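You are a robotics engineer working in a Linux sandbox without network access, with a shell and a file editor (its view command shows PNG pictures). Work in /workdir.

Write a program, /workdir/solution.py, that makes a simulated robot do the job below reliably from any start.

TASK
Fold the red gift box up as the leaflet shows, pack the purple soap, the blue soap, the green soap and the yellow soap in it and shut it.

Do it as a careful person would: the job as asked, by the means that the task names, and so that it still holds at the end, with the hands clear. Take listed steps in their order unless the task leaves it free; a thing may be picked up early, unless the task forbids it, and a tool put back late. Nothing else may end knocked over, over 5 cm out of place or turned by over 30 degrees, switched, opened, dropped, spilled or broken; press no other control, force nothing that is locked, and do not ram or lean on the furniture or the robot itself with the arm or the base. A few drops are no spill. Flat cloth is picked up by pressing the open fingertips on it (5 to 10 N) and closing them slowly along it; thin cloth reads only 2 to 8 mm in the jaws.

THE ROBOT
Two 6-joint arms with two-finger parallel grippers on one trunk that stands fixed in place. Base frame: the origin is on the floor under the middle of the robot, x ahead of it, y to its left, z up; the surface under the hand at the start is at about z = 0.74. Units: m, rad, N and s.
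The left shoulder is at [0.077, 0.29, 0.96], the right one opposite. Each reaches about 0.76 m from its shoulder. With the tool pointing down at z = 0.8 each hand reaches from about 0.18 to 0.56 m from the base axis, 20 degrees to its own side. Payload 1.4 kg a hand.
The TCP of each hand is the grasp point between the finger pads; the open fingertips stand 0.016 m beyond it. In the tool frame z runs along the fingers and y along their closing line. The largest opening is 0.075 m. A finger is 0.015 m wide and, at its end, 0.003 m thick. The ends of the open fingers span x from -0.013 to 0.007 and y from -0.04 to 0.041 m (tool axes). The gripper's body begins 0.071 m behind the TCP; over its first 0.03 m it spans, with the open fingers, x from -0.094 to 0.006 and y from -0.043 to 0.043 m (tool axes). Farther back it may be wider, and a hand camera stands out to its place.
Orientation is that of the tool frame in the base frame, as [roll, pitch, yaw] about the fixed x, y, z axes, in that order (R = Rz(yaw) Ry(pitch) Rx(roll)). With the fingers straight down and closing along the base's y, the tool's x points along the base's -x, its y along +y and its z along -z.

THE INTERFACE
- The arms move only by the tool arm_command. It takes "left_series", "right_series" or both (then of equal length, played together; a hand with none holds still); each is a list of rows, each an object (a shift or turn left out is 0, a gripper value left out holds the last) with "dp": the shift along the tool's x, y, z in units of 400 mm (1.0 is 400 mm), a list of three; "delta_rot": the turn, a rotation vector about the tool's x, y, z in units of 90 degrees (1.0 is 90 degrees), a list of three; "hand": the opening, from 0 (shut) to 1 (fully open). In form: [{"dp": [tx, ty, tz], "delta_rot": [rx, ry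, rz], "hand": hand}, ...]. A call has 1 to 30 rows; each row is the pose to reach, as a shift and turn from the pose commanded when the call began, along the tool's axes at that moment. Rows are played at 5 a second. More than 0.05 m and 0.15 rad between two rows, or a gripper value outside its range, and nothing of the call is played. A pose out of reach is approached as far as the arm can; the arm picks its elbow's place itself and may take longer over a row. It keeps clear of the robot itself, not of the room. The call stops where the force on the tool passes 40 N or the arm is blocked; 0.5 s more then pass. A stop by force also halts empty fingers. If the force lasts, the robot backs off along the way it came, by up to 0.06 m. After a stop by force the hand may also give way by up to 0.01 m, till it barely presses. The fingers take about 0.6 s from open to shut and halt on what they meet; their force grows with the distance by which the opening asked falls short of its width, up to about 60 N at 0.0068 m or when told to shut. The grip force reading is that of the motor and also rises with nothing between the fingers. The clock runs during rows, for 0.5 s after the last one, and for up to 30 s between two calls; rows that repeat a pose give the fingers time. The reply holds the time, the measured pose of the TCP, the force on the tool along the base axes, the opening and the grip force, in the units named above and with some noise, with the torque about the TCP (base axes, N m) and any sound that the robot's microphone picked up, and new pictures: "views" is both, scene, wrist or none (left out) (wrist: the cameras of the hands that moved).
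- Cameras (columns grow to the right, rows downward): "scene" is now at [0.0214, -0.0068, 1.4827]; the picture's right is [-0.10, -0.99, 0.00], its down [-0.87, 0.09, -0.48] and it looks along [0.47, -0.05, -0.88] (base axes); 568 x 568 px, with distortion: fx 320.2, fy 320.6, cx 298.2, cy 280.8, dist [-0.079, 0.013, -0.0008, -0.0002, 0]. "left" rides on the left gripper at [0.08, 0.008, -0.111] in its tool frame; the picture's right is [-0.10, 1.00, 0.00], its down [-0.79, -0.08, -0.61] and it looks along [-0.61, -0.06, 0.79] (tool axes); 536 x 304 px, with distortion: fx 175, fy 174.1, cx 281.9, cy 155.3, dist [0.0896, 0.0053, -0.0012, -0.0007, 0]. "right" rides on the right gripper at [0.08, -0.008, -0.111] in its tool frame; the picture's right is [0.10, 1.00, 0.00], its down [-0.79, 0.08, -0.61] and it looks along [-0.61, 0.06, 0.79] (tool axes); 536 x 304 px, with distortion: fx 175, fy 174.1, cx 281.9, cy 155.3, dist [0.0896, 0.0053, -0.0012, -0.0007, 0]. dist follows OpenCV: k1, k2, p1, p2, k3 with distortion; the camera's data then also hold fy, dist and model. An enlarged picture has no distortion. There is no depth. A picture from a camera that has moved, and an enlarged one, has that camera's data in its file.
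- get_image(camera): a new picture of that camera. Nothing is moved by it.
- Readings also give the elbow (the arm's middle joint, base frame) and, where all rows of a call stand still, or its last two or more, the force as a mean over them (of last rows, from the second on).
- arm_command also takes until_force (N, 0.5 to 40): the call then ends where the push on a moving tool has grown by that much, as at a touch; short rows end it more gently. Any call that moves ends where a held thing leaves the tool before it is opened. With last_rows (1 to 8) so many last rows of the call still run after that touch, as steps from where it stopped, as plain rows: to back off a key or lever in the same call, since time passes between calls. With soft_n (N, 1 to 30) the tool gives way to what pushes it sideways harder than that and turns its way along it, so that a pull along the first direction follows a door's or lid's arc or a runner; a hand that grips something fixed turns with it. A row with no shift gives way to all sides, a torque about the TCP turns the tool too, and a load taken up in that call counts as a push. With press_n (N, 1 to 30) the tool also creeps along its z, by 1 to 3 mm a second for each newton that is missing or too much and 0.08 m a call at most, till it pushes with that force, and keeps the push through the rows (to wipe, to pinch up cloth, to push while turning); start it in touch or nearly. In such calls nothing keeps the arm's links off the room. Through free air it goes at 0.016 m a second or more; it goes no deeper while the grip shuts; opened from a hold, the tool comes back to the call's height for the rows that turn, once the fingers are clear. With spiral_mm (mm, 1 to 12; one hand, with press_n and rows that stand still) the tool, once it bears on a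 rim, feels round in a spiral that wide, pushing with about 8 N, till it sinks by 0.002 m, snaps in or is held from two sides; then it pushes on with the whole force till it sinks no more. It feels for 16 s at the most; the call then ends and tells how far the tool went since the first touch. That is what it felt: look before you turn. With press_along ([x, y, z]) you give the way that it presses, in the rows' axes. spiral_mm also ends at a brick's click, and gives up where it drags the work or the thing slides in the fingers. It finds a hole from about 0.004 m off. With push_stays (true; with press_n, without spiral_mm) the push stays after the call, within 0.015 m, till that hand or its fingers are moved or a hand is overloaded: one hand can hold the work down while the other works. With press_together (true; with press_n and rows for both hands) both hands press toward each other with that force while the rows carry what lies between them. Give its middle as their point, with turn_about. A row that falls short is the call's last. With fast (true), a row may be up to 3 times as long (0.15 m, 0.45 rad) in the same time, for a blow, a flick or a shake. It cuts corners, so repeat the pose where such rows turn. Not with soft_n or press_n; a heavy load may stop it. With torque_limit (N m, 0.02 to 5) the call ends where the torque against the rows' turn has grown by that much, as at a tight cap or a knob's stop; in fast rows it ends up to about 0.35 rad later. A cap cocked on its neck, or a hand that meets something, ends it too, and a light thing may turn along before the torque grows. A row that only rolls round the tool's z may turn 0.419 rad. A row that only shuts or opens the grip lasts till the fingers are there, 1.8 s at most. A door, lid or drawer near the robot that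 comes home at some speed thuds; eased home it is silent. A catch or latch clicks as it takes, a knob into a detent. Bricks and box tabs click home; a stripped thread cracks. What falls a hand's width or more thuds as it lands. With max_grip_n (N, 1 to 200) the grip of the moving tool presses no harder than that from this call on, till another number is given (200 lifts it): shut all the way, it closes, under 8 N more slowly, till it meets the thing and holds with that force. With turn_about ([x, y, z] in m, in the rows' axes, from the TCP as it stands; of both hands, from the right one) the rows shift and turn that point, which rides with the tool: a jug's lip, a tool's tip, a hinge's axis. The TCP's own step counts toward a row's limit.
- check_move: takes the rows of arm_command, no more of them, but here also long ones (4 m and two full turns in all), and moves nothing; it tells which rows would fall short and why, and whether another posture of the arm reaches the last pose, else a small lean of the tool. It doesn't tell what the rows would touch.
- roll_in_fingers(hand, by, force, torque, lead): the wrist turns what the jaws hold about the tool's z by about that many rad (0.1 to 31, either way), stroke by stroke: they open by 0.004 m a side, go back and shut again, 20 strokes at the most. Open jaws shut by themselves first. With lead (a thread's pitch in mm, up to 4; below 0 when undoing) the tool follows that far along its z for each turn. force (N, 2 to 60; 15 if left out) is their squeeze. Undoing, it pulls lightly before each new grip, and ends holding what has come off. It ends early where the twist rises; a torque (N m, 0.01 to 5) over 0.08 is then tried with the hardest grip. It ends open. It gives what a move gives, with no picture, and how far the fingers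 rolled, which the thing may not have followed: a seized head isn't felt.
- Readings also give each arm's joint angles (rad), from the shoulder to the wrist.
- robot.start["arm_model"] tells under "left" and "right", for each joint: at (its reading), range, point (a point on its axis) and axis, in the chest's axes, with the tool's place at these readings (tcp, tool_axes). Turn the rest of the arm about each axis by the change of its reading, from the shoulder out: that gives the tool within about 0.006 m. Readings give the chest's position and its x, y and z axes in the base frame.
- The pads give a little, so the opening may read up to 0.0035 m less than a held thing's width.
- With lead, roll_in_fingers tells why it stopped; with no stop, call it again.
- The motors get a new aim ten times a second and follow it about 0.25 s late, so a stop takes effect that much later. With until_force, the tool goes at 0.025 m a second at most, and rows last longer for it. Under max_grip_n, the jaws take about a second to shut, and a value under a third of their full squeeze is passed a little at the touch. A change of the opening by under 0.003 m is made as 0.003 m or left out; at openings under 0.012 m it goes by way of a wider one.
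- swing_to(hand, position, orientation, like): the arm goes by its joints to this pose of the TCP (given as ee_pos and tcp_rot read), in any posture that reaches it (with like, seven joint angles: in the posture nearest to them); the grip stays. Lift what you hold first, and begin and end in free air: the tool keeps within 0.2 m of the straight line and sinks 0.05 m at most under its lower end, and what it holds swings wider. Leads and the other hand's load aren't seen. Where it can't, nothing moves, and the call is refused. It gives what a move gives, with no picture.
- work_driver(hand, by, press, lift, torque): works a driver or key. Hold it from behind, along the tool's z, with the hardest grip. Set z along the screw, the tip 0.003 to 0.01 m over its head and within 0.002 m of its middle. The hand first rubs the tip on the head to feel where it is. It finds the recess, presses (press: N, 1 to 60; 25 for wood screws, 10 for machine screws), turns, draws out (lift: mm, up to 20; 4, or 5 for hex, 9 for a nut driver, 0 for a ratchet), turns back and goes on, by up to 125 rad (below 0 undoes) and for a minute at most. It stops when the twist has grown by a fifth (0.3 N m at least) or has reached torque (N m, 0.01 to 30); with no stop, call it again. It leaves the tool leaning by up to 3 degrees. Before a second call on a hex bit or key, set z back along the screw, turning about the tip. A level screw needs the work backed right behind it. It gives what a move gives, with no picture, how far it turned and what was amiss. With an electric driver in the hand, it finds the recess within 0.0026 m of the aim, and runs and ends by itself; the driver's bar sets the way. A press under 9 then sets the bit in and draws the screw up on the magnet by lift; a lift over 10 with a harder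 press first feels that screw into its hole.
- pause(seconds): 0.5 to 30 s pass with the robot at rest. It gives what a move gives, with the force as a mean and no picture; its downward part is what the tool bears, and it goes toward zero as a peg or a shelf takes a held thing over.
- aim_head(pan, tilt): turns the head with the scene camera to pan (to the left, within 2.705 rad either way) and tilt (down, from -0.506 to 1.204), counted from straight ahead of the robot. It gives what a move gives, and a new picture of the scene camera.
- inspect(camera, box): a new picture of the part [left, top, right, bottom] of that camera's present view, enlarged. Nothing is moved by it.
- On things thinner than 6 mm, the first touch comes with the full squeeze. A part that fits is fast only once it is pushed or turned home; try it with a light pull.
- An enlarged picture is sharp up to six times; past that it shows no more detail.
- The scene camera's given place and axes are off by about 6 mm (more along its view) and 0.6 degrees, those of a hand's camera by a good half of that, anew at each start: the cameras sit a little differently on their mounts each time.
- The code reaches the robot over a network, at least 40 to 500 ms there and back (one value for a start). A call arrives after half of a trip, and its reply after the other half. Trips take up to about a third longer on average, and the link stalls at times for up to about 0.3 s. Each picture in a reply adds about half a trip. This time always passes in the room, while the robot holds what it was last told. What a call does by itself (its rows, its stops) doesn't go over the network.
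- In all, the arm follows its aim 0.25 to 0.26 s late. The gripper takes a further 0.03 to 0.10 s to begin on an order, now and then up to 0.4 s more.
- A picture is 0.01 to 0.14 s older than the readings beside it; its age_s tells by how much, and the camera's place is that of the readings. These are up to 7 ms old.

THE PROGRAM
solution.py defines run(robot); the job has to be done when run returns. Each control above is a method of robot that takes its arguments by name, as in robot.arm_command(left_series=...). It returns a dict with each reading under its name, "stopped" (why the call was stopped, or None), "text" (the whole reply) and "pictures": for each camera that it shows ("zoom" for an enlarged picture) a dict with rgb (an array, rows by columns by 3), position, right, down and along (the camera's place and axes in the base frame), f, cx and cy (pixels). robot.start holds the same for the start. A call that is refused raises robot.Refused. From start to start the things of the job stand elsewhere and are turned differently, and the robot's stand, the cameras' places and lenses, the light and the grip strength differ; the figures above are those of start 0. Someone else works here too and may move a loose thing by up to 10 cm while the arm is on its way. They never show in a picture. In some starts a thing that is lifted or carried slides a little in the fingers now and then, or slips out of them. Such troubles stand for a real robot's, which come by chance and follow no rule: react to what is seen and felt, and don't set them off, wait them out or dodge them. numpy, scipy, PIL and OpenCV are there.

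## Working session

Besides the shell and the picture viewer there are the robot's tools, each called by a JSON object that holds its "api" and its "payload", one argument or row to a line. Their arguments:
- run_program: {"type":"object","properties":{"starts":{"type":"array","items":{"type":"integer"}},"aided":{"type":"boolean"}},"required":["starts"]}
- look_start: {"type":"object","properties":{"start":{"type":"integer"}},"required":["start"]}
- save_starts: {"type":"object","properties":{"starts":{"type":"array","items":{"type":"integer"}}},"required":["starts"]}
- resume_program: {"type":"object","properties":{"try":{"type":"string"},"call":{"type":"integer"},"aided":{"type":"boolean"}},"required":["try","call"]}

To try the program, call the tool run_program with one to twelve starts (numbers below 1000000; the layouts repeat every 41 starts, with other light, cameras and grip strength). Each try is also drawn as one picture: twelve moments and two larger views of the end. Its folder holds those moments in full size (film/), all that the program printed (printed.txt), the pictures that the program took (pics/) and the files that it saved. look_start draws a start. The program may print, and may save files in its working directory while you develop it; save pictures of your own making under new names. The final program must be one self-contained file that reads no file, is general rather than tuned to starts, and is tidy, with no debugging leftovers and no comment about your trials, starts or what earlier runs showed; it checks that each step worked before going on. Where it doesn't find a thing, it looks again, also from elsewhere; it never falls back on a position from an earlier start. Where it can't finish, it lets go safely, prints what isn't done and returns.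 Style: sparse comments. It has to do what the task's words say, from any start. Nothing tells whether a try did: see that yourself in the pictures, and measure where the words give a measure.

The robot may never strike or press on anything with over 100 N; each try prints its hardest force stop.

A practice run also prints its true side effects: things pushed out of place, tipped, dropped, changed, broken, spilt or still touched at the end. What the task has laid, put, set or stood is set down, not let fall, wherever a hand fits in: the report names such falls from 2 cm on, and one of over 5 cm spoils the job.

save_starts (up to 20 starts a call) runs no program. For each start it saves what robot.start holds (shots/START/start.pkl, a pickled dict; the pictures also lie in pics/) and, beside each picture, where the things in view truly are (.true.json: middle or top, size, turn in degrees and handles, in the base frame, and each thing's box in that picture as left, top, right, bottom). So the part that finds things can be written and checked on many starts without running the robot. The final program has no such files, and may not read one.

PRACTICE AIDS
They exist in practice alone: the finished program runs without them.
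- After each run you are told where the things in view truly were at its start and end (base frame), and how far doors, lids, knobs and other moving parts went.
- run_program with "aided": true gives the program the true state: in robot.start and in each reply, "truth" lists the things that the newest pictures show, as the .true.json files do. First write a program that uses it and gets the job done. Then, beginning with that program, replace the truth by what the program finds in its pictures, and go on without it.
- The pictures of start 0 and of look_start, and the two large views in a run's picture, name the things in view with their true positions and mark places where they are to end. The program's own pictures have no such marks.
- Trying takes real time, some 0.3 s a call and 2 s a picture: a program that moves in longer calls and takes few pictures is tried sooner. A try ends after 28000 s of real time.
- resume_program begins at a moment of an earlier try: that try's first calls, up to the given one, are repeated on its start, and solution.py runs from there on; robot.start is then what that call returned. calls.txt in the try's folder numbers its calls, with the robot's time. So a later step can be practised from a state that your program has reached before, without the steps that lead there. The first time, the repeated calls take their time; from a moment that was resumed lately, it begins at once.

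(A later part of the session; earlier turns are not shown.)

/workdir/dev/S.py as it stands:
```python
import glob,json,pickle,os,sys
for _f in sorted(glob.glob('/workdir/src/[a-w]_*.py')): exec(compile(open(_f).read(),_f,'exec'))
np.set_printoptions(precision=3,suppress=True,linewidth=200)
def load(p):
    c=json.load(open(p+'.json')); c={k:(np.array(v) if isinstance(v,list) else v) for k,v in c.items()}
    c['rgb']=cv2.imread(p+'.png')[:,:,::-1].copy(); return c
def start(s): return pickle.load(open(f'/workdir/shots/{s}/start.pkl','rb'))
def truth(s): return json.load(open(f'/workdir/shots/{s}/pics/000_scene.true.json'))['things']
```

```bash
cd /workdir; cat src/d_room.py src/c_box.py src/b_arm.py dev/dry.py dev/fake.py dev/top.py dev/harness.py
```

```text
SOAP = MM * np.array([68, 44, 21])
TOP = pose([0, 0, TABLE - 0.1]), np.array([2, 2, 0.1])
PLATE = pose([0.054, 0, 0.815]), np.array([0.114, 0.41, 0.042])
MOUNTS = [(pose([0.06, y, 0.9]), np.array([0.05, 0.05, 0.06])) for y in (-0.3, 0.3)]
ROBOT_BLOCKS = [PLATE, (pose([0, 0, 0.8]), np.array([0.045, 0.045, 0.75]))] + MOUNTS


def distances(P, blocks):
    """Signed distance of each point to the nearest block."""
    points = P.reshape(-1, 3).T
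    near = np.ones(points.shape[1])
    for T, half in blocks:
        x, y, z = np.abs(T[:3, :3].T @ points - (T[:3, 3] @ T[:3, :3])[:, None]) - half[:, None]
        outside = np.sqrt(np.maximum(x, 0) ** 2 + np.maximum(y, 0) ** 2 + np.maximum(z, 0) ** 2)
        near = np.minimum(near, outside + np.minimum(np.maximum(np.maximum(x, y), z), 0))
    return near.reshape(P.shape[:-1])


def apart(P, radii, Q, others):
    d = dot(P, P)[..., None] + dot(Q, Q)[..., None, :] - 2 * P @ np.swapaxes(Q, -1, -2)
    return (np.sqrt(np.maximum(d, 0)) - radii[:, None] - others).min((-1, -2))


def off_things(P, blocks, touching):
    """Room between a hand or arm and these blocks. With touching, the fingertips may meet them."""
    spare = distances(P, blocks) - RADII[:P.shape[-2]]
    spare[..., N_FINGERS:] -= 0.006
    if touching:
        spare[..., ENDS] = 1
    return spare.min(-1)


def off_itself(P):
    body = (distances(P[..., :-4, :], ROBOT_BLOCKS) - RADII[:-4] - 0.006).min(-1)
    return np.minimum(body, apart(P[..., :N_HAND, :], RADII[:N_HAND], P[..., -7:, :], RADII[-7:]) - 0.005)


def off_arm(P, other):
    return apart(P, RADII, other, RADII) - 0.008


class Room:
    """What the arms have to keep clear of. The edge's x axis points onto the table."""

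    def __init__(self):
        self.edge, self.deep, self.ends = None, None, None
        self.fixtures, self.leaflet = [], []
        self.soaps = {}

    def depth(self, P):
        """How far these points are from falling off the table."""
        x, y, _ = np.moveaxis(apply(inv(self.edge), P), -1, 0)
        return np.minimum.reduce([x, self.deep - x, y - self.ends[0], self.ends[1] - y])

    def soap_blocks(self, without=()):
        return [(T, SOAP / 2) for name, T in self.soaps.items() if name not in without]

    def off_fixtures(self, P):
        return (distances(P, self.fixtures) - RADII - 0.015).min(-1)

    def clearance(self, P, box=None, others=(), without=(), touching=False):
        things = [TOP] + (box.blocks(without) if box else []) + self.soap_blocks(without)
        return np.minimum.reduce([off_things(P, things, touching), self.off_fixtures(P), off_itself(P)]
                                 + [off_arm(P, other) for other in others])


def find_way(start, goal, spare, margin, rng):
    """A list of postures from start to goal between which nothing is in the way, or None."""
    margin = min(margin, spare(np.array([start, goal])).min() - 0.001)

    def free(a, b):
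        steps = int(np.abs((b - a) * [1, 1, 0.7, 0.6, 0.5, 0.3]).max() / 0.02) + 2
        return (spare(np.linspace(a, b, steps)) > margin).all()

    low = np.maximum(np.minimum(start, goal) - 0.7, LOW + 0.1)
    high = np.minimum(np.maximum(start, goal) + 0.7, HIGH - 0.1)
    low[2], low[4], high[4] = max(low[2], 0.6), max(low[4], 0.35), min(high[4], 2.8)
    if free(start, goal):
        return [start, goal]
    trees = [[[start]], [[goal]]]
    for attempt in range(500):
        mine, theirs = trees[attempt % 2], trees[1 - attempt % 2]
        aim = rng.uniform(low, high)
        way = min(mine, key=lambda w: np.linalg.norm(w[-1] - aim))
        aim = way[-1] + (aim - way[-1]) * min(1, rng.uniform(0.2, 0.8) / np.linalg.norm(aim - way[-1]))
        if not free(way[-1], aim):
            continue
        mine.append(way + [aim])
        back = min(theirs, key=lambda w: np.linalg.norm(w[-1] - aim))
        if free(aim, back[-1]):
            way = (way + [aim] + back[::-1])[::-1 if attempt % 2 else 1]
            short = way[:1]
            while len(way) > 1:
                way = way[next(i for i in range(len(way) - 1, 0, -1) if i == 1 or free(way[0], way[i])):]
                short.append(way[0])
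            return short
    return None


# The blank in mm: x to its right side, y to the lid. Each panel has a parent, the middle of its crease,
# the way from there to its free edge, and an outline.
def mirrored(half):
    return half + [(-x, y) for x, y in half[::-1]]


PANELS = {
    "base": (None, (0, 0), (1, 0), mirrored([(91.5, -86.5), (91.5, 86.5)])),
    "front": ("base", (0, -86.5), (0, -1), mirrored([(91.5, -86.5), (91.5, -134.6)])),
    "rim": ("front", (0, -134.6), (0, -1), mirrored([(88.5, -134.6), (88.5, -141.4)])),
    "inner": ("rim", (0, -141.4), (0, -1),
              mirrored([(88.5, -141.4), (85.5, -186), (68, -186), (66, -189), (34, -189), (32, -186)])),
    "back": ("base", (0, 86.5), (0, 1), mirrored([(91.5, 86.5), (91.5, 134.5)])),
    "lid": ("back", (0, 134.5), (0, 1), mirrored([(87, 134.5), (87, 297.7)])),
    "flap": ("lid", (0, 297.7), (0, 1), mirrored([(82, 297.7), (71, 336.5)]))}
for _mark, _s in (("+", 1), ("-", -1)):
    for _name, _parent, _crease, _way, _outline in (
            ("side", "base", (91.5, 0), (1, 0), [(91.5, -83.2), (139.7, -83.2), (139.7, 83.2), (91.5, 83.2)]),
            ("front ear", "side" + _mark, (116, -83.2), (0, -1),
             [(94.5, -83.2), (94.5, -141.7), (128, -141.7), (138, -121.5), (138, -83.2)]),
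            ("back ear", "side" + _mark, (116, 83.2), (0, 1),
             [(94.5, 83.2), (94.5, 139.7), (128, 139.7), (138, 119.5), (138, 83.2)]),
            ("wing", "lid", (87, 216), (1, 0),
             [(87, 143), (96, 145.5), (106, 152), (116, 165), (127, 184), (127, 276), (87, 290)])):
        PANELS[_name + _mark] = (_parent, (_s * _crease[0], _crease[1]), (_s * _way[0], _way[1]),
                                 [(_s * x, y) for x, y in _outline])
HALF_CARD = 1.5 * MM
FLAT, OUTLINE, EXTENT = {}, {}, {}
for _name, (_parent, _crease, _way, _outline) in PANELS.items():
    FLAT[_name] = pose(MM * np.r_[_crease, 0], frame(UP, np.r_[_way, 0.0]))
    _P = apply(inv(FLAT[_name]), MM * np.c_[_outline, np.zeros(len(_outline))])
    OUTLINE[_name] = _P if np.cross(_P, np.roll(_P, -1, 0))[:, 2].sum() > 0 else _P[::-1]
    EXTENT[_name] = pose((_P.max(0) + _P.min(0)) / 2), (_P.max(0) - _P.min(0)) / 2 + HALF_CARD * UP
CREASES = [name for name in PANELS if name != "base"]
JOINT = {name: inv(FLAT[PANELS[name][0]]) @ FLAT[name] for name in CREASES}


def hinge(degrees):
    c, s = np.cos(degrees * DEG), np.sin(degrees * DEG)
    return np.array([[c, 0, -s, 0], [0, 1, 0, 0], [s, 0, c, 0], [0, 0, 0, 1]])


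def lying(x, y, yaw):
    return pose([x, y, TABLE + HALF_CARD], turn([0, 0, yaw]))


HOME = lying(0, 0, 0)


class Box:
    """The base's pose and each crease's angle in degrees."""

    def __init__(self, T, angles=None):
        self.T = T
        self.angles = dict(angles or dict.fromkeys(CREASES, 0.0))

    def but(self, angles=(), T=None):
        return Box(self.T if T is None else T, {**self.angles, **dict(angles)})

    @cached_property
    def frames(self):
        F = {"base": self.T}
        for name in CREASES:
            F[name] = F[PANELS[name][0]] @ JOINT[name] @ hinge(self.angles[name])
        return F

    def point(self, x, y, z):
        return apply(self.T, MM * np.array([x, y, z - 1.5]))

    def blocks(self, without=()):
        return [(F @ EXTENT[name][0], EXTENT[name][1]) for name, F in self.frames.items() if name not in without]

    def corners(self):
        return np.concatenate([apply(F, OUTLINE[name]) for name, F in self.frames.items()])

    @property
    def place(self):
        """The move along the table that takes a box from HOME to here."""
        return self.T @ inv(HOME)

    @property
    def yaw(self):
        return np.arctan2(self.T[1, 0], self.T[0, 0])


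# A hand's pose is that of the point between its fingertips.
SIDE = {"left": 1.0, "right": -1.0}
OTHER = {"left": "right", "right": "left"}
TIP = pose([-0.003, 0, 0.016])
WRIST = np.array([-0.0408, 0, -0.1824])
LOW = np.array([-2.583, -1.536, 0.035, -1.536, 0.035, -2.059])
HIGH = np.array([3.019, 2.059, 3.054, 1.536, 3.107, 2.059])
UPPER, FORE, NECK, KINK, JAWS = 0.264, 0.2522, 0.074, 0.2402, 0.075
UNSEEN_GIVE = np.array([0.3, 0.3, 0.3, 0.14, 0.12, 0.1])
STIFFNESS = np.array([280, 320, 260, 13.5, 13, 10]) / (1 + UNSEEN_GIVE)

# Spheres (x, y, z, radius) that fill a finger and the rest of the hand.
FINGER = MM * np.array([
    [5, 1.5, -2, 2], [-5, 1.5, -2, 2], [5, 3, -15, 3], [-6, 3, -15, 3], [-18, 3, -15, 3], [3, 6, -30, 6],
    [-14, 5, -30, 5], [-31, 5, -30, 5], [0, 11, -48, 9], [-25, 10, -48, 9], [-48, 8, -48, 8],
    [-2, 16, -66, 11], [-30, 16, -66, 11], [-58, 14, -66, 11], [-80, 12, -75, 11]])
PALM = MM * np.array([[x, y, -100, 18] for x in (-6, -41, -76) for y in (-28, 0, 28)]
                     + [[-41, 0, -135, 36], [83, 0, -127, 17], [55, 0, -135, 8], [28, 0, -140, 8]])
LINK_RADII = MM * np.array([40, 36, 30, 36, 46, 38, 38, 40, 42, 48, 44, 44, 44, 60])
N_FINGERS = 2 * len(FINGER)
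N_HAND = N_FINGERS + len(PALM)
RADII = np.r_[FINGER[:, 3], FINGER[:, 3], PALM[:, 3], LINK_RADII]
ENDS = np.flatnonzero(np.tile(FINGER[:, 2] > -0.02, 2))


def links(hand, q):
    """The hand's pose and the places of shoulder, elbow, fourth joint and wrist."""
    s = SIDE[hand]
    q = np.asarray(q, float)
    a, b, c, d, e, f = (q[..., i, None] for i in range(6))
    out = np.cos(a) * EX - s * np.sin(a) * EY
    across = np.cross(UP, out)

    def bent(angle):
        return out * np.sin(angle) + UP * np.cos(angle)

    shoulder = [0.06, 0.3 * s, 0.96] + 0.02 * out
    elbow = shoulder + UPPER * bent(b)
    fourth = elbow + FORE * bent(b + c - KINK)
    u = bent(b + c + d)
    wrist = fourth + NECK * u
    z = u * np.sin(e) - s * across * np.cos(e)
    x = np.cross(across, u)
    x = x * np.cos(f) - s * np.cross(z, x) * np.sin(f)
    R = np.stack([x, np.cross(z, x), z], -1)
    return pose(wrist - R @ WRIST, R), shoulder, elbow, fourth, wrist


def joints(hand, T):
    s = SIDE[hand]
    R = T[..., :3, :3]
    d = T[..., :3, 3] + R @ WRIST - [0.06, 0.3 * s, 0.96]
    out = unit(d * [1, 1, 0])
    across, x, z = np.cross(UP, out), R[..., 0], R[..., 2]
    pitch = np.arctan2(dot(z, out), z[..., 2]) % (2 * np.pi)
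    u = out * np.sin(pitch)[..., None] + UP * np.cos(pitch)[..., None]
    x0 = np.cross(across, u)
    e = d - NECK * u - 0.02 * out
    reach = np.linalg.norm(e, axis=-1)
    bend = np.arccos(np.clip((reach ** 2 - UPPER ** 2 - FORE ** 2) / (2 * UPPER * FORE), -1, 1))
    second = np.arctan2(dot(e, out), e[..., 2]) - np.arctan2(FORE * np.sin(bend), UPPER + FORE * np.cos(bend))
    return np.stack([-s * np.arctan2(out[..., 1], out[..., 0]), second, bend + KINK, pitch - second - bend - KINK,
                     np.pi / 2 + s * np.arcsin(np.clip(dot(z, across), -1, 1)),
                     -s * np.arctan2(dot(np.cross(x0, x), z), dot(x0, x))], -1)


def leeway(q):
    """How far a posture is from the joints' limits and from full stretch, in about millimetres."""
    room = np.minimum(q - LOW - [0, 0, 0, 0, 0.2, 0], HIGH - q - [0, 0, 0, 0, 0.2, 0]).min(-1)
    reach = np.sqrt(UPPER ** 2 + FORE ** 2 + 2 * UPPER * FORE * np.cos(np.maximum(q[..., 2] - KINK, 0)))
    return np.minimum(room * 80, (UPPER + FORE - 0.007 - reach) * 640)


def give(hand, q, load):
    """How far the soft joints yield when the fingertips exert this force and torque."""
    T, shoulder, elbow, fourth, wrist = links(hand, q)
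    s = SIDE[hand]
    foot = np.array([0.06, 0.3 * s, 0.96])
    across = np.cross(UP, unit(shoulder - foot))
    axes = -s * UP, across, across, across, s * np.cross(unit(wrist - fourth), across), -s * T[..., :3, 2]
    return np.stack([dot(axis, np.cross(T[..., :3, 3] - point, load[..., :3]) + load[..., 3:])
                     for axis, point in zip(axes, (foot, shoulder, elbow, fourth, wrist, wrist))], -1) / STIFFNESS


def hand_spheres(T, opening):
    sideways = np.r_[np.ones(len(FINGER)), -np.ones(len(FINGER)), np.zeros(len(PALM))][:, None] * EY
    P = np.r_[FINGER[:, :3], FINGER[:, :3] * [1, -1, 1], PALM[:, :3]]
    P = P + sideways * np.asarray(opening)[..., None, None] / 2
    return P @ np.swapaxes(T[..., :3, :3], -1, -2) + T[..., None, :3, 3]


def spheres(hand, q, opening):
    T, shoulder, elbow, fourth, wrist = links(hand, q)
    motor = unit(np.cross(wrist - fourth, np.cross(UP, shoulder - [0.06, 0.3 * SIDE[hand], 0])))
    arm = [wrist + 0.078 * motor, wrist + 0.04 * motor, wrist, (wrist + fourth) / 2]
    arm += [fourth + (elbow - fourth) * t for t in (0, 0.2, 0.4, 0.6, 0.8)]
    arm += [elbow + (shoulder - elbow) * t for t in (0, 0.25, 0.5, 0.75, 1)]
    return np.concatenate([hand_spheres(T, opening), np.stack(arm, -2)], -2)


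class Arm:
    """Where an arm truly is for its readings; learnt from what its camera sees."""
    SPREAD = np.r_[0.02, 0.02, 0.02, 0.05, 0.04, 0.04, [0.003] * 3, [0.007] * 3, 0.008, 0.008, 0.003]

    def __init__(self, hand, start):
        self.hand = hand
        self.errors = np.zeros(len(self.SPREAD))
        self.mount = inv(self.read(start)) @ camera_pose(start["pictures"][hand])
        self.views = []

    def read(self, reply):
        R = Rotation.from_euler("xyz", reply[self.hand + "_tcp_rot"]).as_matrix()
        return pose(reply[self.hand + "_ee_pos"], R) @ TIP

    def slack(self, q, errors):
        pitch = q[..., 1:4].sum(-1, keepdims=True)
        return errors[:6] + np.sin(pitch) * [0, 0, 0.003, 0.012, 0, 0]

    def true(self, T, errors=None):
        errors = self.errors if errors is None else errors
        q = joints(self.hand, T)
        off = T[..., :3, 3] - links(self.hand, q)[0][..., :3, 3]
        return shifted(links(self.hand, q + self.slack(q, errors))[0], errors[12:15] + off)

    def solve(self, T):
        return joints(self.hand, shifted(T, -self.errors[12:15]))

    def asked(self, q):
        return q - self.slack(q, self.errors)

    def order(self, T):
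        return links(self.hand, self.asked(self.solve(T)))[0]

    def at(self, q):
        return shifted(links(self.hand, q)[0], self.errors[12:15])

    def camera(self, T, errors=None):
        errors = self.errors if errors is None else errors
        return self.true(T, errors) @ nudged(self.mount, errors[6:12])

    def learn(self, reading, seen):
        self.views.append((reading, seen))
        readings, seen = (np.array(v) for v in zip(*self.views))
        tip = inv(self.mount)

        def misfit(errors):
            A, B = self.camera(readings, errors) @ tip, seen @ tip
            turned = rotvec(A[:, :3, :3] @ np.swapaxes(B[:, :3, :3], 1, 2))
            return np.r_[(A - B)[:, :3, 3].ravel() / 0.0013, turned.ravel() / 0.005, errors / self.SPREAD]

        self.errors = least_squares(misfit, self.errors, loss="soft_l1", f_scale=2, x_scale=self.SPREAD).x


# kinematic dry run of the whole program: python dev/dry.py STARTS...
exec(open('/workdir/dev/fake.py').read())
< truncated lines 340-378 >
... if mu else '')
Stroke.miss=lambda k:np.zeros(3); Stroke.bear=lambda k,h:0; Rig.where=lambda s,h:s.aim(h)
JOBS=nominal_jobs(); nominal_jobs=lambda:JOBS
_mk={}
for _n in list(MAKERS): MAKERS[_n]=lambda box,name,rng:JOBS[name]
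if __name__=='__main__':
  for N in map(int,sys.argv[1:]):
    OUT.clear(); t=time.time(); b=Bot(N); rig=Rig(b)
    try: do_the_job(rig); OUT.append('OK')
    except Failed as e: OUT.append('FAILED '+str(e))
    print(N,' '.join(filter(None,OUT)),'| %d %.0fs'%(b.calls,time.time()-t),flush=True)
    pickle.dump((rig.room,rig.box.T,rig.box.angles),open(f'/tmp/dry{N}.pkl','wb'))
exec(open('/workdir/dev/lay.py').read().split("if __name__")[0])
class FakeRobot:
    def __init__(s,n): s.start=start(n)
def fixtures(edge,y):
    return [(edge@pose([0.343,y,0],turn([0,34*DEG,0]))@pose([0.1,0,0.165]),np.array([0.1,0.21,0.165])),(edge@pose([0.63,0,0]),np.array([0.1,2,2]))]
def fake(n):
    L=LAY[n%41]; r=Rig(FakeRobot(n)); r.room.edge=L['edge']; r.room.fixtures=fixtures(L['edge'],apply(inv(L['edge']),L['leaflet'][:3,3])[1]); r.box=Box(L['T'])
    r.room.deep=0.53; r.room.ends=(L['ends'][1]-1.22,L['ends'][1]-0.005); r.room.soaps=dict(enumerate(L['soaps'])); return r
def all_jobs(rng):
    B=Box(HOME); J=[]
    for make,names in STAGES:
        for n in names: j=make(B,n,rng); B=B.but(j.after); J.append((n,j))
    return J
def explain(r,j,place,b):
    sc,h,a,c=b
    if h is None: print('none'); return
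    S={}
    for tag,hand,path,w in(('W',h,j.work,a),('H',OTHER[h],j.helper,c)):
        T=place@path.poses[w]; q=r.arm[hand].solve(T); qa=q+give(hand,q,loads_at(place,path.loads[w])); P,Q=spheres(hand,q,path.openings),spheres(hand,qa,path.openings); S[tag]=P,Q
        k=len(T)//3; z=path.poses[w,k,:3,2]
        print('  ',tag,hand[0],'lik %.1f spare %.0f lee %.0f/%.0f fix %.0f self %.0f/%.0f'%(path.liking[w],path.spare[w],leeway(q).min(),leeway(qa).min(),r.room.off_fixtures(P).min()*1e3,off_itself(P).min()*1e3,off_itself(Q).min()*1e3),'z',z.round(2),'x',path.poses[w,k,:3,0].round(1),'p',(path.poses[w,k,:2,3]*1e3).round(),'q',qa[np.argmin(leeway(qa))].round(2))
    print('   score %.1f fit %.0f arms %.0f/%.0f'%(sc,box_fits(r.room,j.corners,place),*[apart(S['W'][i],RADII,S['H'][i],RADII).min()*1e3-8 for i in(0,1)]))
def at(r,d,al,y):
    E=r.room.edge; c=apply(inv(E),r.box.T[:3,3]); p=apply(E,[d,c[1]+al,0]); return Box(lying(p[0],p[1],np.arctan2(E[1,0],E[0,0])+np.pi+y*DEG)).place
def top(r,title,extra=(),S=400,hands=()):
    im=np.full((int(S*1.15),int(S*0.85),3),255,np.uint8); px=lambda P:np.int32(np.c_[(np.asarray(P)[...,0].ravel()-0.02)*S,(0.62-np.asarray(P)[...,1].ravel())*S])
    R=r.room; cv2.fillPoly(im,[px(apply(R.edge,[[0,R.ends[0],0],[0,R.ends[1],0],[R.deep,R.ends[1],0],[R.deep,R.ends[0],0]]))],(200,225,240))
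    def hull(P,c,t=-1): H=cv2.convexHull(px(P)); cv2.fillPoly(im,[H],c) if t<0 else cv2.polylines(im,[H],True,c,t)
    hull(block_points(*R.fixtures[0]),(170,170,170)); hull(block_points(*PLATE),(60,60,60),1)
    for n,F in r.box.frames.items(): hull(apply(F,OUTLINE[n]),(120,120,255)); hull(apply(F,OUTLINE[n]),(0,0,160),1)
    for B in extra:
        for n in('base','lid'): hull(apply(B.frames[n],OUTLINE[n]),(0,120,0),1)
    for k,T in R.soaps.items(): hull(block_points(T,SOAP/2),(255,120,0)); cv2.putText(im,str(k)[0],tuple(px(T[:3,3])[0]+[-4,4]),0,0.35,(255,255,255),1)
    for y in(-0.3,0.3):
        for d in(0.5,0.68,0.75): cv2.circle(im,tuple(px([0.06,y,0])[0]),int(d*S),(150,150,150),1)
    cv2.putText(im,title,(3,14),0,0.5,(0,0,0),1); return im
def tops(ims,cols):
    ims=ims+[0*ims[0]]*(-len(ims)%cols); cv2.imwrite('/workdir/pics/m.png',np.vstack([np.hstack(ims[i:i+cols]) for i in range(0,len(ims),cols)]))
import pickle,base64,time,traceback
np.set_printoptions(precision=3,suppress=True,linewidth=200)
NAMES={'right side':'side+','left side':'side-','right front ear':'front ear+','left front ear':'front ear-','right back ear':'back ear+','left back ear':'back ear-','front wall':'front','wall top':'rim','inner wall':'inner','back wall':'back','lid':'lid','right lid wing':'wing+','left lid wing':'wing-','lid flap':'flap'}
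short=lambda n:n.replace('front ear','fe').replace('back ear','be')
LOGF=open('log.txt','w'); OBS=[]; BRIEF=[]; T_START=time.time()
def log(*a): print(*a,file=LOGF,flush=True)
def brief(s): BRIEF.append(s); log('##',s)
G=globals()
def hook(name,owner=None):
    def deco(f):
        old=getattr(owner,name) if owner else G.get(name)
        g=lambda *a,**k:f(old,*a,**k)
        if owner: setattr(owner,name,g)
        else: G[name]=g
    return deco
Rig.n=0; Rig.watch=None; Rig.truth=None
@hook('call',Rig)
def _(old,s,name,**k):
    r=old(s,name,**k); s.n+=1
    more=[l for l in r['text'].split('\n') if not l.startswith(('left_','right_','chest','head pan','clock')) and 'joints allow' not in l and not l.startswith('stops so far')]
    if more and name=='arm_command':
        log('  !',s.n,' | '.join(more)[:260]); t=' '.join(more)
        BRIEF.append('!%d:'%s.n+('slip' if 'held thing' in t else 'reach' if 'out of reach' in t else 'stop' if r['stopped'] else t.replace('heard: ','')[:14]))
    if 'truth' in r and r.get('pictures'): s.truth=r['truth']
    return r
def true_box(s,prior):
    T={t['name'][13:] or 'box':t for t in s.truth if t['name'].startswith('red')}; A={NAMES[k]:v['now'] for k,v in T.items() if k in NAMES}; P=prior.T
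    if 'box' in T: c=T['box']['centre']; P=lying(c[0],c[1],T['box']['yaw']*DEG)
    B=prior.but(A,P)
    if 'back' not in A and 'lid' in T:
        c=T['lid']['centre']; l=B.angles['lid']*DEG; y=apply(inv(P),c)[1]-0.0865
        B=B.but({'back':(np.arctan2(c[2]-0.7415,y)-np.arctan2(0.0816*np.sin(l),0.048+0.0816*np.cos(l)))/DEG})
    return B,set(A),T.get('box',{}).get('tilt',0)
def true_soaps(s): return [pose(t['centre'],turn([0,0,t['yaw']*DEG])) for t in s.truth if t['name']=='soap']
def fmt(B,names): return ','.join('%.0f'%B.angles[n] for n in names)
def keep(s,tag,pic,**more):
    OBS.append(dict(tag=tag,n=s.n,pic={**{k:v for k,v in pic.items() if k!='rgb'},'png':cv2.imencode('.png',pic['rgb'][:,:,::-1])[1].tobytes()},truth=s.truth,balls=s.balls(),skew=s.skew,white=s.white,room=pickle.dumps(s.room.__dict__),
        prior=s.box and (s.box.T,s.box.angles),reply={k:v for k,v in s.reply.items() if k not in('pictures','truth')},arm={h:(s.arm[h].errors,s.arm[h].mount) for h in SIDE},**more))
TAG=['survey',()]
@hook('view_of')
def _(old,s,camera,picture=None):
    if picture is not None and camera!='scene': return old(s,camera,picture)
    picture=picture or picture_of(s,camera)
    keep(s,TAG[0],picture,camera=camera,names=TAG[1]); return old(s,camera,picture)
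def picture_of(s,camera): return s.call('get_image',camera=camera)['pictures'][camera]
def tagged(name,tag):
    @hook(name)
    def _(old,s,*a):
        was=TAG[:]; TAG[:]=tag,a[0] if a else ()
        try: return old(s,*a)
        finally: TAG[:]=was
for _a in(('see_box','box'),('see_soaps','soaps'),('box_still_there','still'),('soap_offset','hover'),('calibrate','cal')): tagged(*_a)
Rig.world=np.eye(4)
@hook('survey')
def _(old,s):
    old(s); r=s.room; f=inv(r.edge)@r.leaflet[0][0]
    if s.truth: s.world=s.box.T@inv(true_box(s,s.box)[0].T)
    log('survey edge %.0f %.1f deep %.0f ends %.0f %.0f leaflet %.0f %.0f'%(r.edge[:3,3]@r.edge[:3,0]*1e3,np.arctan2(r.edge[1,0],r.edge[0,0])/DEG,r.deep*1e3,r.ends[0]*1e3,r.ends[1]*1e3,f[0,3]*1e3-100,f[1,3]*1e3),'skew',(gap(np.eye(4),s.skew)*1e3).round(),'world',(gap(inv(s.world)@s.box.T,s.box.T)*1e3).round())
@hook('see_box')
def _(old,s,names=()):
    was=s.box; mf=[]; keepf=G['find_box']
    def fb(*a): r=keepf(*a); mf.append(round(float(r[1]),2)); return r
    G['find_box']=fb
    try: old(s,names)
    finally: G['find_box']=keepf
    B=s.box; d=gap(was.T,B.T); X,seen,tilt=true_box(s,B) if s.truth else (B,set(),0); e=gap(s.world@X.T,B.T)
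    log('  box',s.n,edge_xy(s,B.T),'moved',(B.T[:3,:3].T@d[:3]*1e3).round()[:2],'%.1f'%(d[5]/DEG),'err',(e[:2]*1e3).round(),'%.1f'%(e[5]/DEG),mf,'tilt %s'%tilt if tilt else '',' '.join('%s %.0f%s'%(short(n),B.angles[n],'/%.0f'%X.angles[n] if n in seen else '') for n in CREASES if max(abs(B.angles[n]),abs(X.angles[n]))>1))
    names=list(names)
    if names: BRIEF[-1]+='='+fmt(B,names[:3] if 'side' not in names[0] else names[:1])
    bad=[short(n)+'%.0f/%.0f'%(B.angles[n],X.angles[n]) for n in seen if abs(B.angles[n]-X.angles[n])>9]
    if bad: brief('VIS[%s]'%' '.join(bad))
@hook('see_soaps')
def _(old,s):
    was=dict(s.room.soaps); old(s); S=true_soaps(s) if s.truth else []
    for n,T in s.room.soaps.items():
        m=np.linalg.norm(gap(was[n],T)[:2]) if n in was else 1; U=min(S+[T@pose([1,0,0])],key=lambda U:np.linalg.norm((s.world@U)[:2,3]-T[:2,3])); e=gap(s.world@U,T)
        if m>0.006 or 0.006<np.linalg.norm(e[:3])<0.9: log('  soap',n,edge_xy(s,T),'moved %.0f'%(m*1e3),'err',(e[:3]*1e3).round(),'%.0f'%(wrap(e[5],np.pi)/DEG),[t['tilt'] for t in s.truth or [] if t['name']=='soap' and t['tilt']])
@hook('box_still_there')
def _(old,s):
    r=old(s)
    if not r: brief('boxmoved')
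    return r
@hook('soap_offset')
def _(old,s,n,h):
    r=old(s,n,h); T=s.room.soaps[n]
    if r is None: brief('soapgone')
    else: d=gap(T,r@T); log('     offset',(T[:3,:3].T@d[:3]*1e3).round()[:2],'%.0f'%(d[5]/DEG))
    return r
CALS=[]
@hook('fit_camera')
def _(old,*a): r=old(*a); CALS.append(round(r[1]*1e3,1)); return r
@hook('calibrate')
def _(old,s,h):
    CALS.clear(); old(s,h); a=s.arm[h]
    log('cal',h,len(a.views),(a.errors[:6]/DEG).round(1),(a.errors[6:9]*1e3).round(1),(a.errors[12:]*1e3).round(1),'res',*[round(1e3*np.linalg.norm((a.camera(r)@inv(a.mount)-v@inv(a.mount))[:3,3]),1) for r,v in a.views],'mf',*CALS)
    brief('cal%d'%len(a.views))
def state(s): return pickle.dumps({**{k:v for k,v in s.__dict__.items() if k not in('robot','reply','arm','room','box','truth','watch','job','plan','scene','last_look')},'scene':{k:s.scene.__dict__[k] for k in('T','f','centre','dist','size')},'arm':{h:s.arm[h].__dict__ for h in SIDE},'room':s.room.__dict__,'box':(s.box.T,s.box.angles)})
def checkpoint(s,tag):
    open(f'ck{s.n}.pkl','wb').write(state(s)); log('CK',s.n,tag,'t=%.0f clock=%.0f'%(time.time()-T_START,s.reply['clock'])); pickle.dump(OBS,open('obs.pkl','wb'))
def restore(s):
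    d=pickle.loads(base64.b64decode(STATE))
    for h in SIDE: s.arm[h].__dict__.update(d['arm'][h])
    s.room.__dict__.update(d.pop('room')); s.box=Box(*d.pop('box')); d.pop('arm'); s.scene=View.__new__(View); s.scene.__dict__.update(d.pop('scene')); s.__dict__.update(d)
def where_in(s,h):
    B=s.box.T; W=inv(B)@s.where(h); return (W[:3,3]*1000+[0,0,1.5])
RAW=[]
@hook('advance',Stroke)
def _(old,k,end):
    s=k.rig; job=s.job; W=k.work; R=s.box.T[:3,:3].T; i=lambda v:' '.join('%d'%round(x) for x in v)
    for e in [*range(k.done+CHUNK,end,CHUNK),end]:
        old(k,e); miss=k.miss(); j=e-1; mark=W.marks.get(e,''); t=''; B=None
        if k.helpers and AIDED and (WATCH==2 and mark not in('table','press') and k.loads[k.hand][j].any() or WATCH and (mark in('held','deepest','squeezed','latch','ajar') or W.grips.get(e)==200) or WATCH==3):
            s.truth=None; picture_of(s,'scene'); tr=s.truth or []; B,seen,tilt=true_box(s,s.box) if tr else (s.box,set(),0)
            if not set(job.moving)<=seen: picture_of(s,k.hand); s.truth=tr+[x for x in s.truth or [] if x['name'] not in {y['name'] for y in tr}]; B,seen,tilt=true_box(s,s.box)
            t='true %s d %s%s'%(','.join('%.0f'%B.angles[n] if n in seen else '?' for n in job.moving+[n for n in ALSO if n not in job.moving]),(R@(s.world@B.T-s.box.T)[:3,3]*1000).round()[:2],' tilt %s'%tilt if tilt else '')
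        log('    ',s.n,j,mark,fmt(W.boxes[j],job.moving) if k.helpers else '',t,'w%.0f e[%s] L[%s] x[%s] F[%s] t%.0f'%(s.width(k.hand)*1e3,i(-R@miss*1000),i(R@k.loads[k.hand][j,:3]),i(R@k.extra),i(R@s.reply[k.hand+'_force']),s.trim[k.hand][2]*1e3),
            *['| e[%s] F[%s] t%.0f'%(i(R@(s.where(o)-k.poses[o][j])[:3,3]*1000),i(R@s.reply[o+'_force']),s.trim[o][2]*1e3) for o in k.helpers])
Rig.job=None
@hook('perform')
def _(old,s,job,h,a,b):
    checkpoint(s,'before '+job.moving[0]); z=job.work.poses[a,len(job.work.boxes)//3]; p=job.helper.poses[b,9]
    log('  job',job.moving[0],h,'z',z[:3,2].round(2),'x',z[:3,0].round(1),'p',(z[:2,3]*1e3).round(),'| pin',(p[:2,3]*1e3).round(),p[:3,2].round(2),'from',fmt(s.box,job.moving))
    BRIEF.append(short('roll' if 'rim' in job.after and 'side+' in job.after else 'shut' if job.after.get('back',0)>60 else job.moving[0])+h[0].upper())
    s.job=job; old(s,job,h,a,b); s.job=None
def edge_xy(s,T): return '%.0f,%.0f,%.0f'%(*(apply(inv(s.room.edge),T[:3,3])[:2]*1e3),wrap(np.arctan2(T[1,0],T[0,0])-np.arctan2(s.room.edge[1,0],s.room.edge[0,0])-np.pi)/DEG)
for _name in('tow_box','drag_blank'):
    @hook(_name)
    def _(old,s,goal,_name=_name): checkpoint(s,_name); log('  ',_name,edge_xy(s,s.box.T),'->',edge_xy(s,goal)); BRIEF.append(_name[:3]); old(s,goal)
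@hook('carry')
def _(old,s,n,h,f,w,l,g):
    checkpoint(s,'carry'); log('  carry',n,h,edge_xy(s,s.room.soaps[n]),'->',edge_xy(s,g),'leans %.0f %.0f tip %.0f'%(lean_of(f),lean_of(l),np.arccos(min(1,g[2,2]))/DEG)); old(s,n,h,f,w,l,g)
    d=gap(g,s.room.soaps[n]); brief('%s%s(%.0f)'%('PK' if in_tray(s.box,g) else 'pk',h[0].upper(),np.linalg.norm(d[:2])*1e3)); log('     off',(g[:3,:3].T@d[:3]*1e3).round(),'%.0f'%(wrap(d[5],np.pi)/DEG))
@hook('press')
def _(old,s,h,T,f,shift=0*UP,mu=0.4):
    if shift.any(): log('  draw',h,(shift*1e3).round(),'lean %.0f'%lean_of(T)); return old(s,h,T,f,shift,mu)
    W=inv(s.box.T)@T; log('  press',h,(W[:3,3]*1e3).round(),'z',W[:3,2].round(2),'x',W[:3,0].round(2)); BRIEF.append('prs'); old(s,h,T,f)
    if AIDED: picture_of(s,'scene'); log('     true',fmt(true_box(s,s.box)[0],['front','rim','inner']))
@hook('draw_nearer')
def _(old,s,n):
    T=s.room.soaps[n]; r=old(s,n)
    if r: brief('draw(%.0f)'%(np.linalg.norm(gap(T,s.room.soaps[n])[:2])*1e3))
    return r
@hook('plan_places')
def _(old,s,jobs):
    if 1: s.plan=old(s,{n:j for n,j in jobs.items() if not folded(s.box,n)})
    log('plan',[(short(n),edge_xy(s,P.T)) for n,(P,_) in s.plan.items()]); return s.plan
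def run(robot):
    if STATE:
        for h in(*SIDE,'scene'): robot.start.setdefault('pictures',{}).setdefault(h,dict(position=[0,0,0],right=[1,0,0],down=[0,1,0],along=[0,0,1],rgb=np.uint8(np.random.rand(8,8,3)*200)))
    G['AIDED']='truth' in robot.start; s=Rig(robot)
    if STATE: restore(s); G['survey']=G['calibrate']=lambda *a:None
    try: MAIN(s); brief('DONE')
    except (Failed,robot.Refused) as e: brief('FAILED %s'%e); log(traceback.format_exc())
    except Exception: brief('ERROR '+traceback.format_exc()[-700:])
    if s.box: checkpoint(s,'end')
    if LOOK_AWAY:
        try: s.robot.aim_head(pan=2.6,tilt=-0.4)
        except Exception: pass
    print(' '.join(BRIEF),'| n=%d clock=%.0f t=%.0f'%(s.n,s.reply['clock'],time.time()-T_START))
CHUNK=99; LOOK_AWAY=False; WATCH=1; ALSO=[]; MAIN=lambda s:do_the_job(s)
```

```bash
cd /workdir; cat dev/dry.py; cat dev/lay.py; cat dev/x_full.py dev/x_shut.py
```

```text
# kinematic dry run of the whole program: python dev/dry.py STARTS...
exec(open('/workdir/dev/fake.py').read())
import time,traceback
short=lambda n:n.replace('front ear','fe').replace('back ear','be')
class Bot:
    class Refused(Exception): pass
    def __init__(s,n): s.start=start(n); s.r={k:v for k,v in s.start.items() if k!='pictures'}; s.rows=0; s.calls=0
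    def arm_command(s,**k):
        r=dict(s.r,stopped=None,text="click" if k.get("max_grip_n")==200 else "",heard=""); s.calls+=1
        for h in SIDE:
            S=k.get(h+'_series')
            if not S: continue
            assert 1<=len(S)<=30
            T0=pose(r[h+'_ee_pos'],Rotation.from_euler('xyz',r[h+'_tcp_rot']).as_matrix()); last=T0
            for row in S:
                T=T0@pose(np.array(row['dp'])*0.4,turn(np.array(row['delta_rot'])*np.pi/2)); d=gap(last,T); last=T
                assert np.linalg.norm(d[:3])<=0.05 and np.linalg.norm(d[3:])<=0.15,d
                if leeway(joints(h,T@TIP))<-4: OUT.append('REACH!')
            r[h+'_ee_pos']=T[:3,3]; r[h+'_tcp_rot']=Rotation.from_matrix(T[:3,:3]).as_euler('xyz'); w=S[-1]['hand']*JAWS; r[h+'_opening']=0.044 if abs(w-SHUT_ON_SOAP)<1e-6 and CARRY else w
        s.rows+=len(k.get('left_series') or k['right_series']); s.r=r; return r
CARRY=False; OUT=[]
def survey(rig):
    f=fake(N); rig.room=f.room; rig.box=f.box; rig.scene=view_of(rig,"scene",rig.robot.start["pictures"]["scene"]); rig.stand_aside()
def calibrate(rig,hand): pass
HUES=range(4)
def see_box(rig,names=()): rig.stand_aside()
def see_soaps(rig): pass
def box_still_there(rig): return True
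def soap_offset(rig,name,hand): return np.eye(4)
def edge_xy(rig,p): return '%.0f,%.0f'%tuple((apply(inv(rig.room.edge),p)[:2]-[0,apply(inv(rig.room.edge),LAY[N%41]['T'][:3,3])[1]])*1e3)
def wrap_(name,f):
    old=globals()[name]
    def g(*a,**k):
        global CARRY
        OUT.append(f(*a,**k)); CARRY=name=='carry'; return old(*a,**k)
    globals()[name]=g
import os; V=os.environ.get('V')
wrap_('perform',lambda rig,job,h,a,b:(short(list(job.after)[0])+h[0].upper()) if V else 'shut' if 'flap' in job.after and 'lid' in job.after else job.moving[0][0])
wrap_('tow_box',lambda rig,g:'tow[%s]'%edge_xy(rig,g[:3,3]) if V else 'T'); wrap_('drag_blank',lambda rig,g:'drag[%s]'%edge_xy(rig,g[:3,3]))
wrap_('carry',lambda rig,n,h,f,w,l,g:'%s%d%s%s'%('PK' if in_tray(rig.box,g) else 'p',n,h[0].upper(),'' if in_tray(rig.box,g) or not V else '(%s)'%edge_xy(rig,g[:3,3])))
wrap_('press',lambda rig,h,T,f,s=0,mu=0:'hook%s%.0f/%.0f'%(h[0].upper(),np.linalg.norm(s)*1e3,lean_of(T)) if mu else '')
Stroke.miss=lambda k:np.zeros(3); Stroke.bear=lambda k,h:0; Rig.where=lambda s,h:s.aim(h)
JOBS=nominal_jobs(); nominal_jobs=lambda:JOBS
_mk={}
for _n in list(MAKERS): MAKERS[_n]=lambda box,name,rng:JOBS[name]
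if __name__=='__main__':
  for N in map(int,sys.argv[1:]):
    OUT.clear(); t=time.time(); b=Bot(N); rig=Rig(b)
    try: do_the_job(rig); OUT.append('OK')
    except Failed as e: OUT.append('FAILED '+str(e))
    print(N,' '.join(filter(None,OUT)),'| %d %.0fs'%(b.calls,time.time()-t),flush=True)
    pickle.dump((rig.room,rig.box.T,rig.box.angles),open(f'/tmp/dry{N}.pkl','wb'))
exec(open('/workdir/dev/S.py').read())
def draw(s,ax=None,boxes=(),S=400):
    im=np.full((S,int(S*1.4),3),255,np.uint8); px=lambda P:np.int32(np.c_[(0.7-np.array(P)[:,1])*S,(0.95-np.array(P)[:,0])*S])
    L=LAY[s%41]; E=L['edge']
    cv2.fillPoly(im,[px(apply(E,[[0,-1,0],[0,1,0],[0.53,1,0],[0.53,-1,0]]))],(170,210,235))
    for B,c in [(Box(L['T']),(60,60,220))]+[(B,(0,150,0)) for B in boxes]:
        for n,F in B.frames.items(): cv2.polylines(im,[px(apply(F,OUTLINE[n]))],True,c)
    sq=np.array([[1,1,0],[1,-1,0],[-1,-1,0],[-1,1,0]])
    for T in L['soaps']: cv2.fillPoly(im,[px(apply(T,sq*SOAP/2))],(160,60,60))
    if L['leaflet'] is not None: cv2.polylines(im,[px(apply(L['leaflet'],sq*[0.091,0.21,0]))],True,(0,0,0))
    cv2.polylines(im,[px(sq*[0.114,0.41,0]+[0.054,0,0])],True,(90,90,90))
    for y in(-.3,.3): cv2.circle(im,tuple(px([[0.06,y]])[0]),int(0.49*S),(200,200,200))
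    cv2.putText(im,str(s),(5,20),0,0.7,(0,0,0),2); return im
if os.path.exists('/workdir/dev/lay.pkl'): LAY=pickle.load(open('/workdir/dev/lay.pkl','rb'))
else:
    LAY={}
    for s in range(41):
        st=start(s); th=truth(s); b=[t for t in th if t['name']=='red gift box']; 
        for f in('left','right'):
            th=th+json.load(open(f'/workdir/shots/{s}/pics/000_{f}.true.json'))['things']
        g=lambda n:{tuple(t['centre']):t for t in th if t['name']==n}.values()
        b=list(g('red gift box'))[0]; T=lying(*b['centre'][:2],b['yaw']*DEG)
        balls=np.concatenate([np.c_[spheres(h,joints(h,Arm(h,st).read(st))[0],0.075),RADII] for h in SIDE])
        c=st['pictures']['scene']; v=View(c,camera_pose(c)); E=find_edge(v,balls); lf=list(g('gift box leaflet'))
        ang=None if E is None else np.arctan2(E[1,0],E[0,0])/DEG
        a=0 if s in(0,6,12,17,19,21,26,29,39) else -45; n=np.array([np.cos(a*DEG),np.sin(a*DEG),0])
        d=round((np.array(lf[0]['centre'])@n-0.434)/0.05)*0.05 if lf else 0.2 if s in(39,2) else round(E[:3,3]@n/0.05)*0.05
        print(s,ang and round(ang,1),E is not None and round(E[:3,3]@n,3),round(d,2),len(g('soap')),len(lf),lf and lf[0]['yaw'])
        LAY[s]=dict(T=T,edge=pose(n*d+[0,0,TABLE],frame(UP,n)),soaps=[pose(t['centre'],turn([0,0,t['yaw']*DEG])) for t in g('soap')],leaflet=pose(lf[0]['centre'],turn([0,0,(lf[0]['yaw']+90)*DEG])) if lf else pose(n*(d+0.434)+np.cross(UP,n)*(T[:3,3]@np.cross(UP,n)-0.055)+0.875*UP,frame(UP,n)))
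    pickle.dump(LAY,open('/workdir/dev/lay.pkl','wb'))
if __name__=='__main__' and len(sys.argv)>1 and sys.argv[1]=='all':
    ims=[draw(s,S=260) for s in range(41)]+[draw(0,S=260)*0]
    cv2.imwrite('pics/m.png',np.vstack([np.hstack(ims[i:i+6]) for i in range(0,42,6)]))
WATCH=1
@hook('perform')
def _(old,s,job,h,a,b):
    roll='side+' in job.after and 'rim' in job.after; back='back' in job.after; lid=back and job.after['back']>60
    G.update(CHUNK=2 if lid or back or roll else 99,WATCH=3 if lid else 2 if back or roll else 1,ALSO=['front ear+','front ear-'] if roll else ['front','wing+','wing-','back ear+','back ear-'] if lid else []); old(s,job,h,a,b); G['CHUNK']=99
def MAIN(s):
    look(s); jobs=nominal_jobs(); plan=plan_places(s,jobs); G['draw_nearer']=lambda *a:False
    for name in list(plan)[:-1]: fold(s,name,jobs,plan)
    get_ready(s,'shut',jobs,plan)
    try: pack(s)
    except Failed: brief('notall')
    if not folded(s.box,'shut'):
        job,way=get_ready(s,'shut',jobs,plan); earlier={n:s.box.angles[n] for n in job.after}; perform(s,job,*way); look(s,earlier)
```

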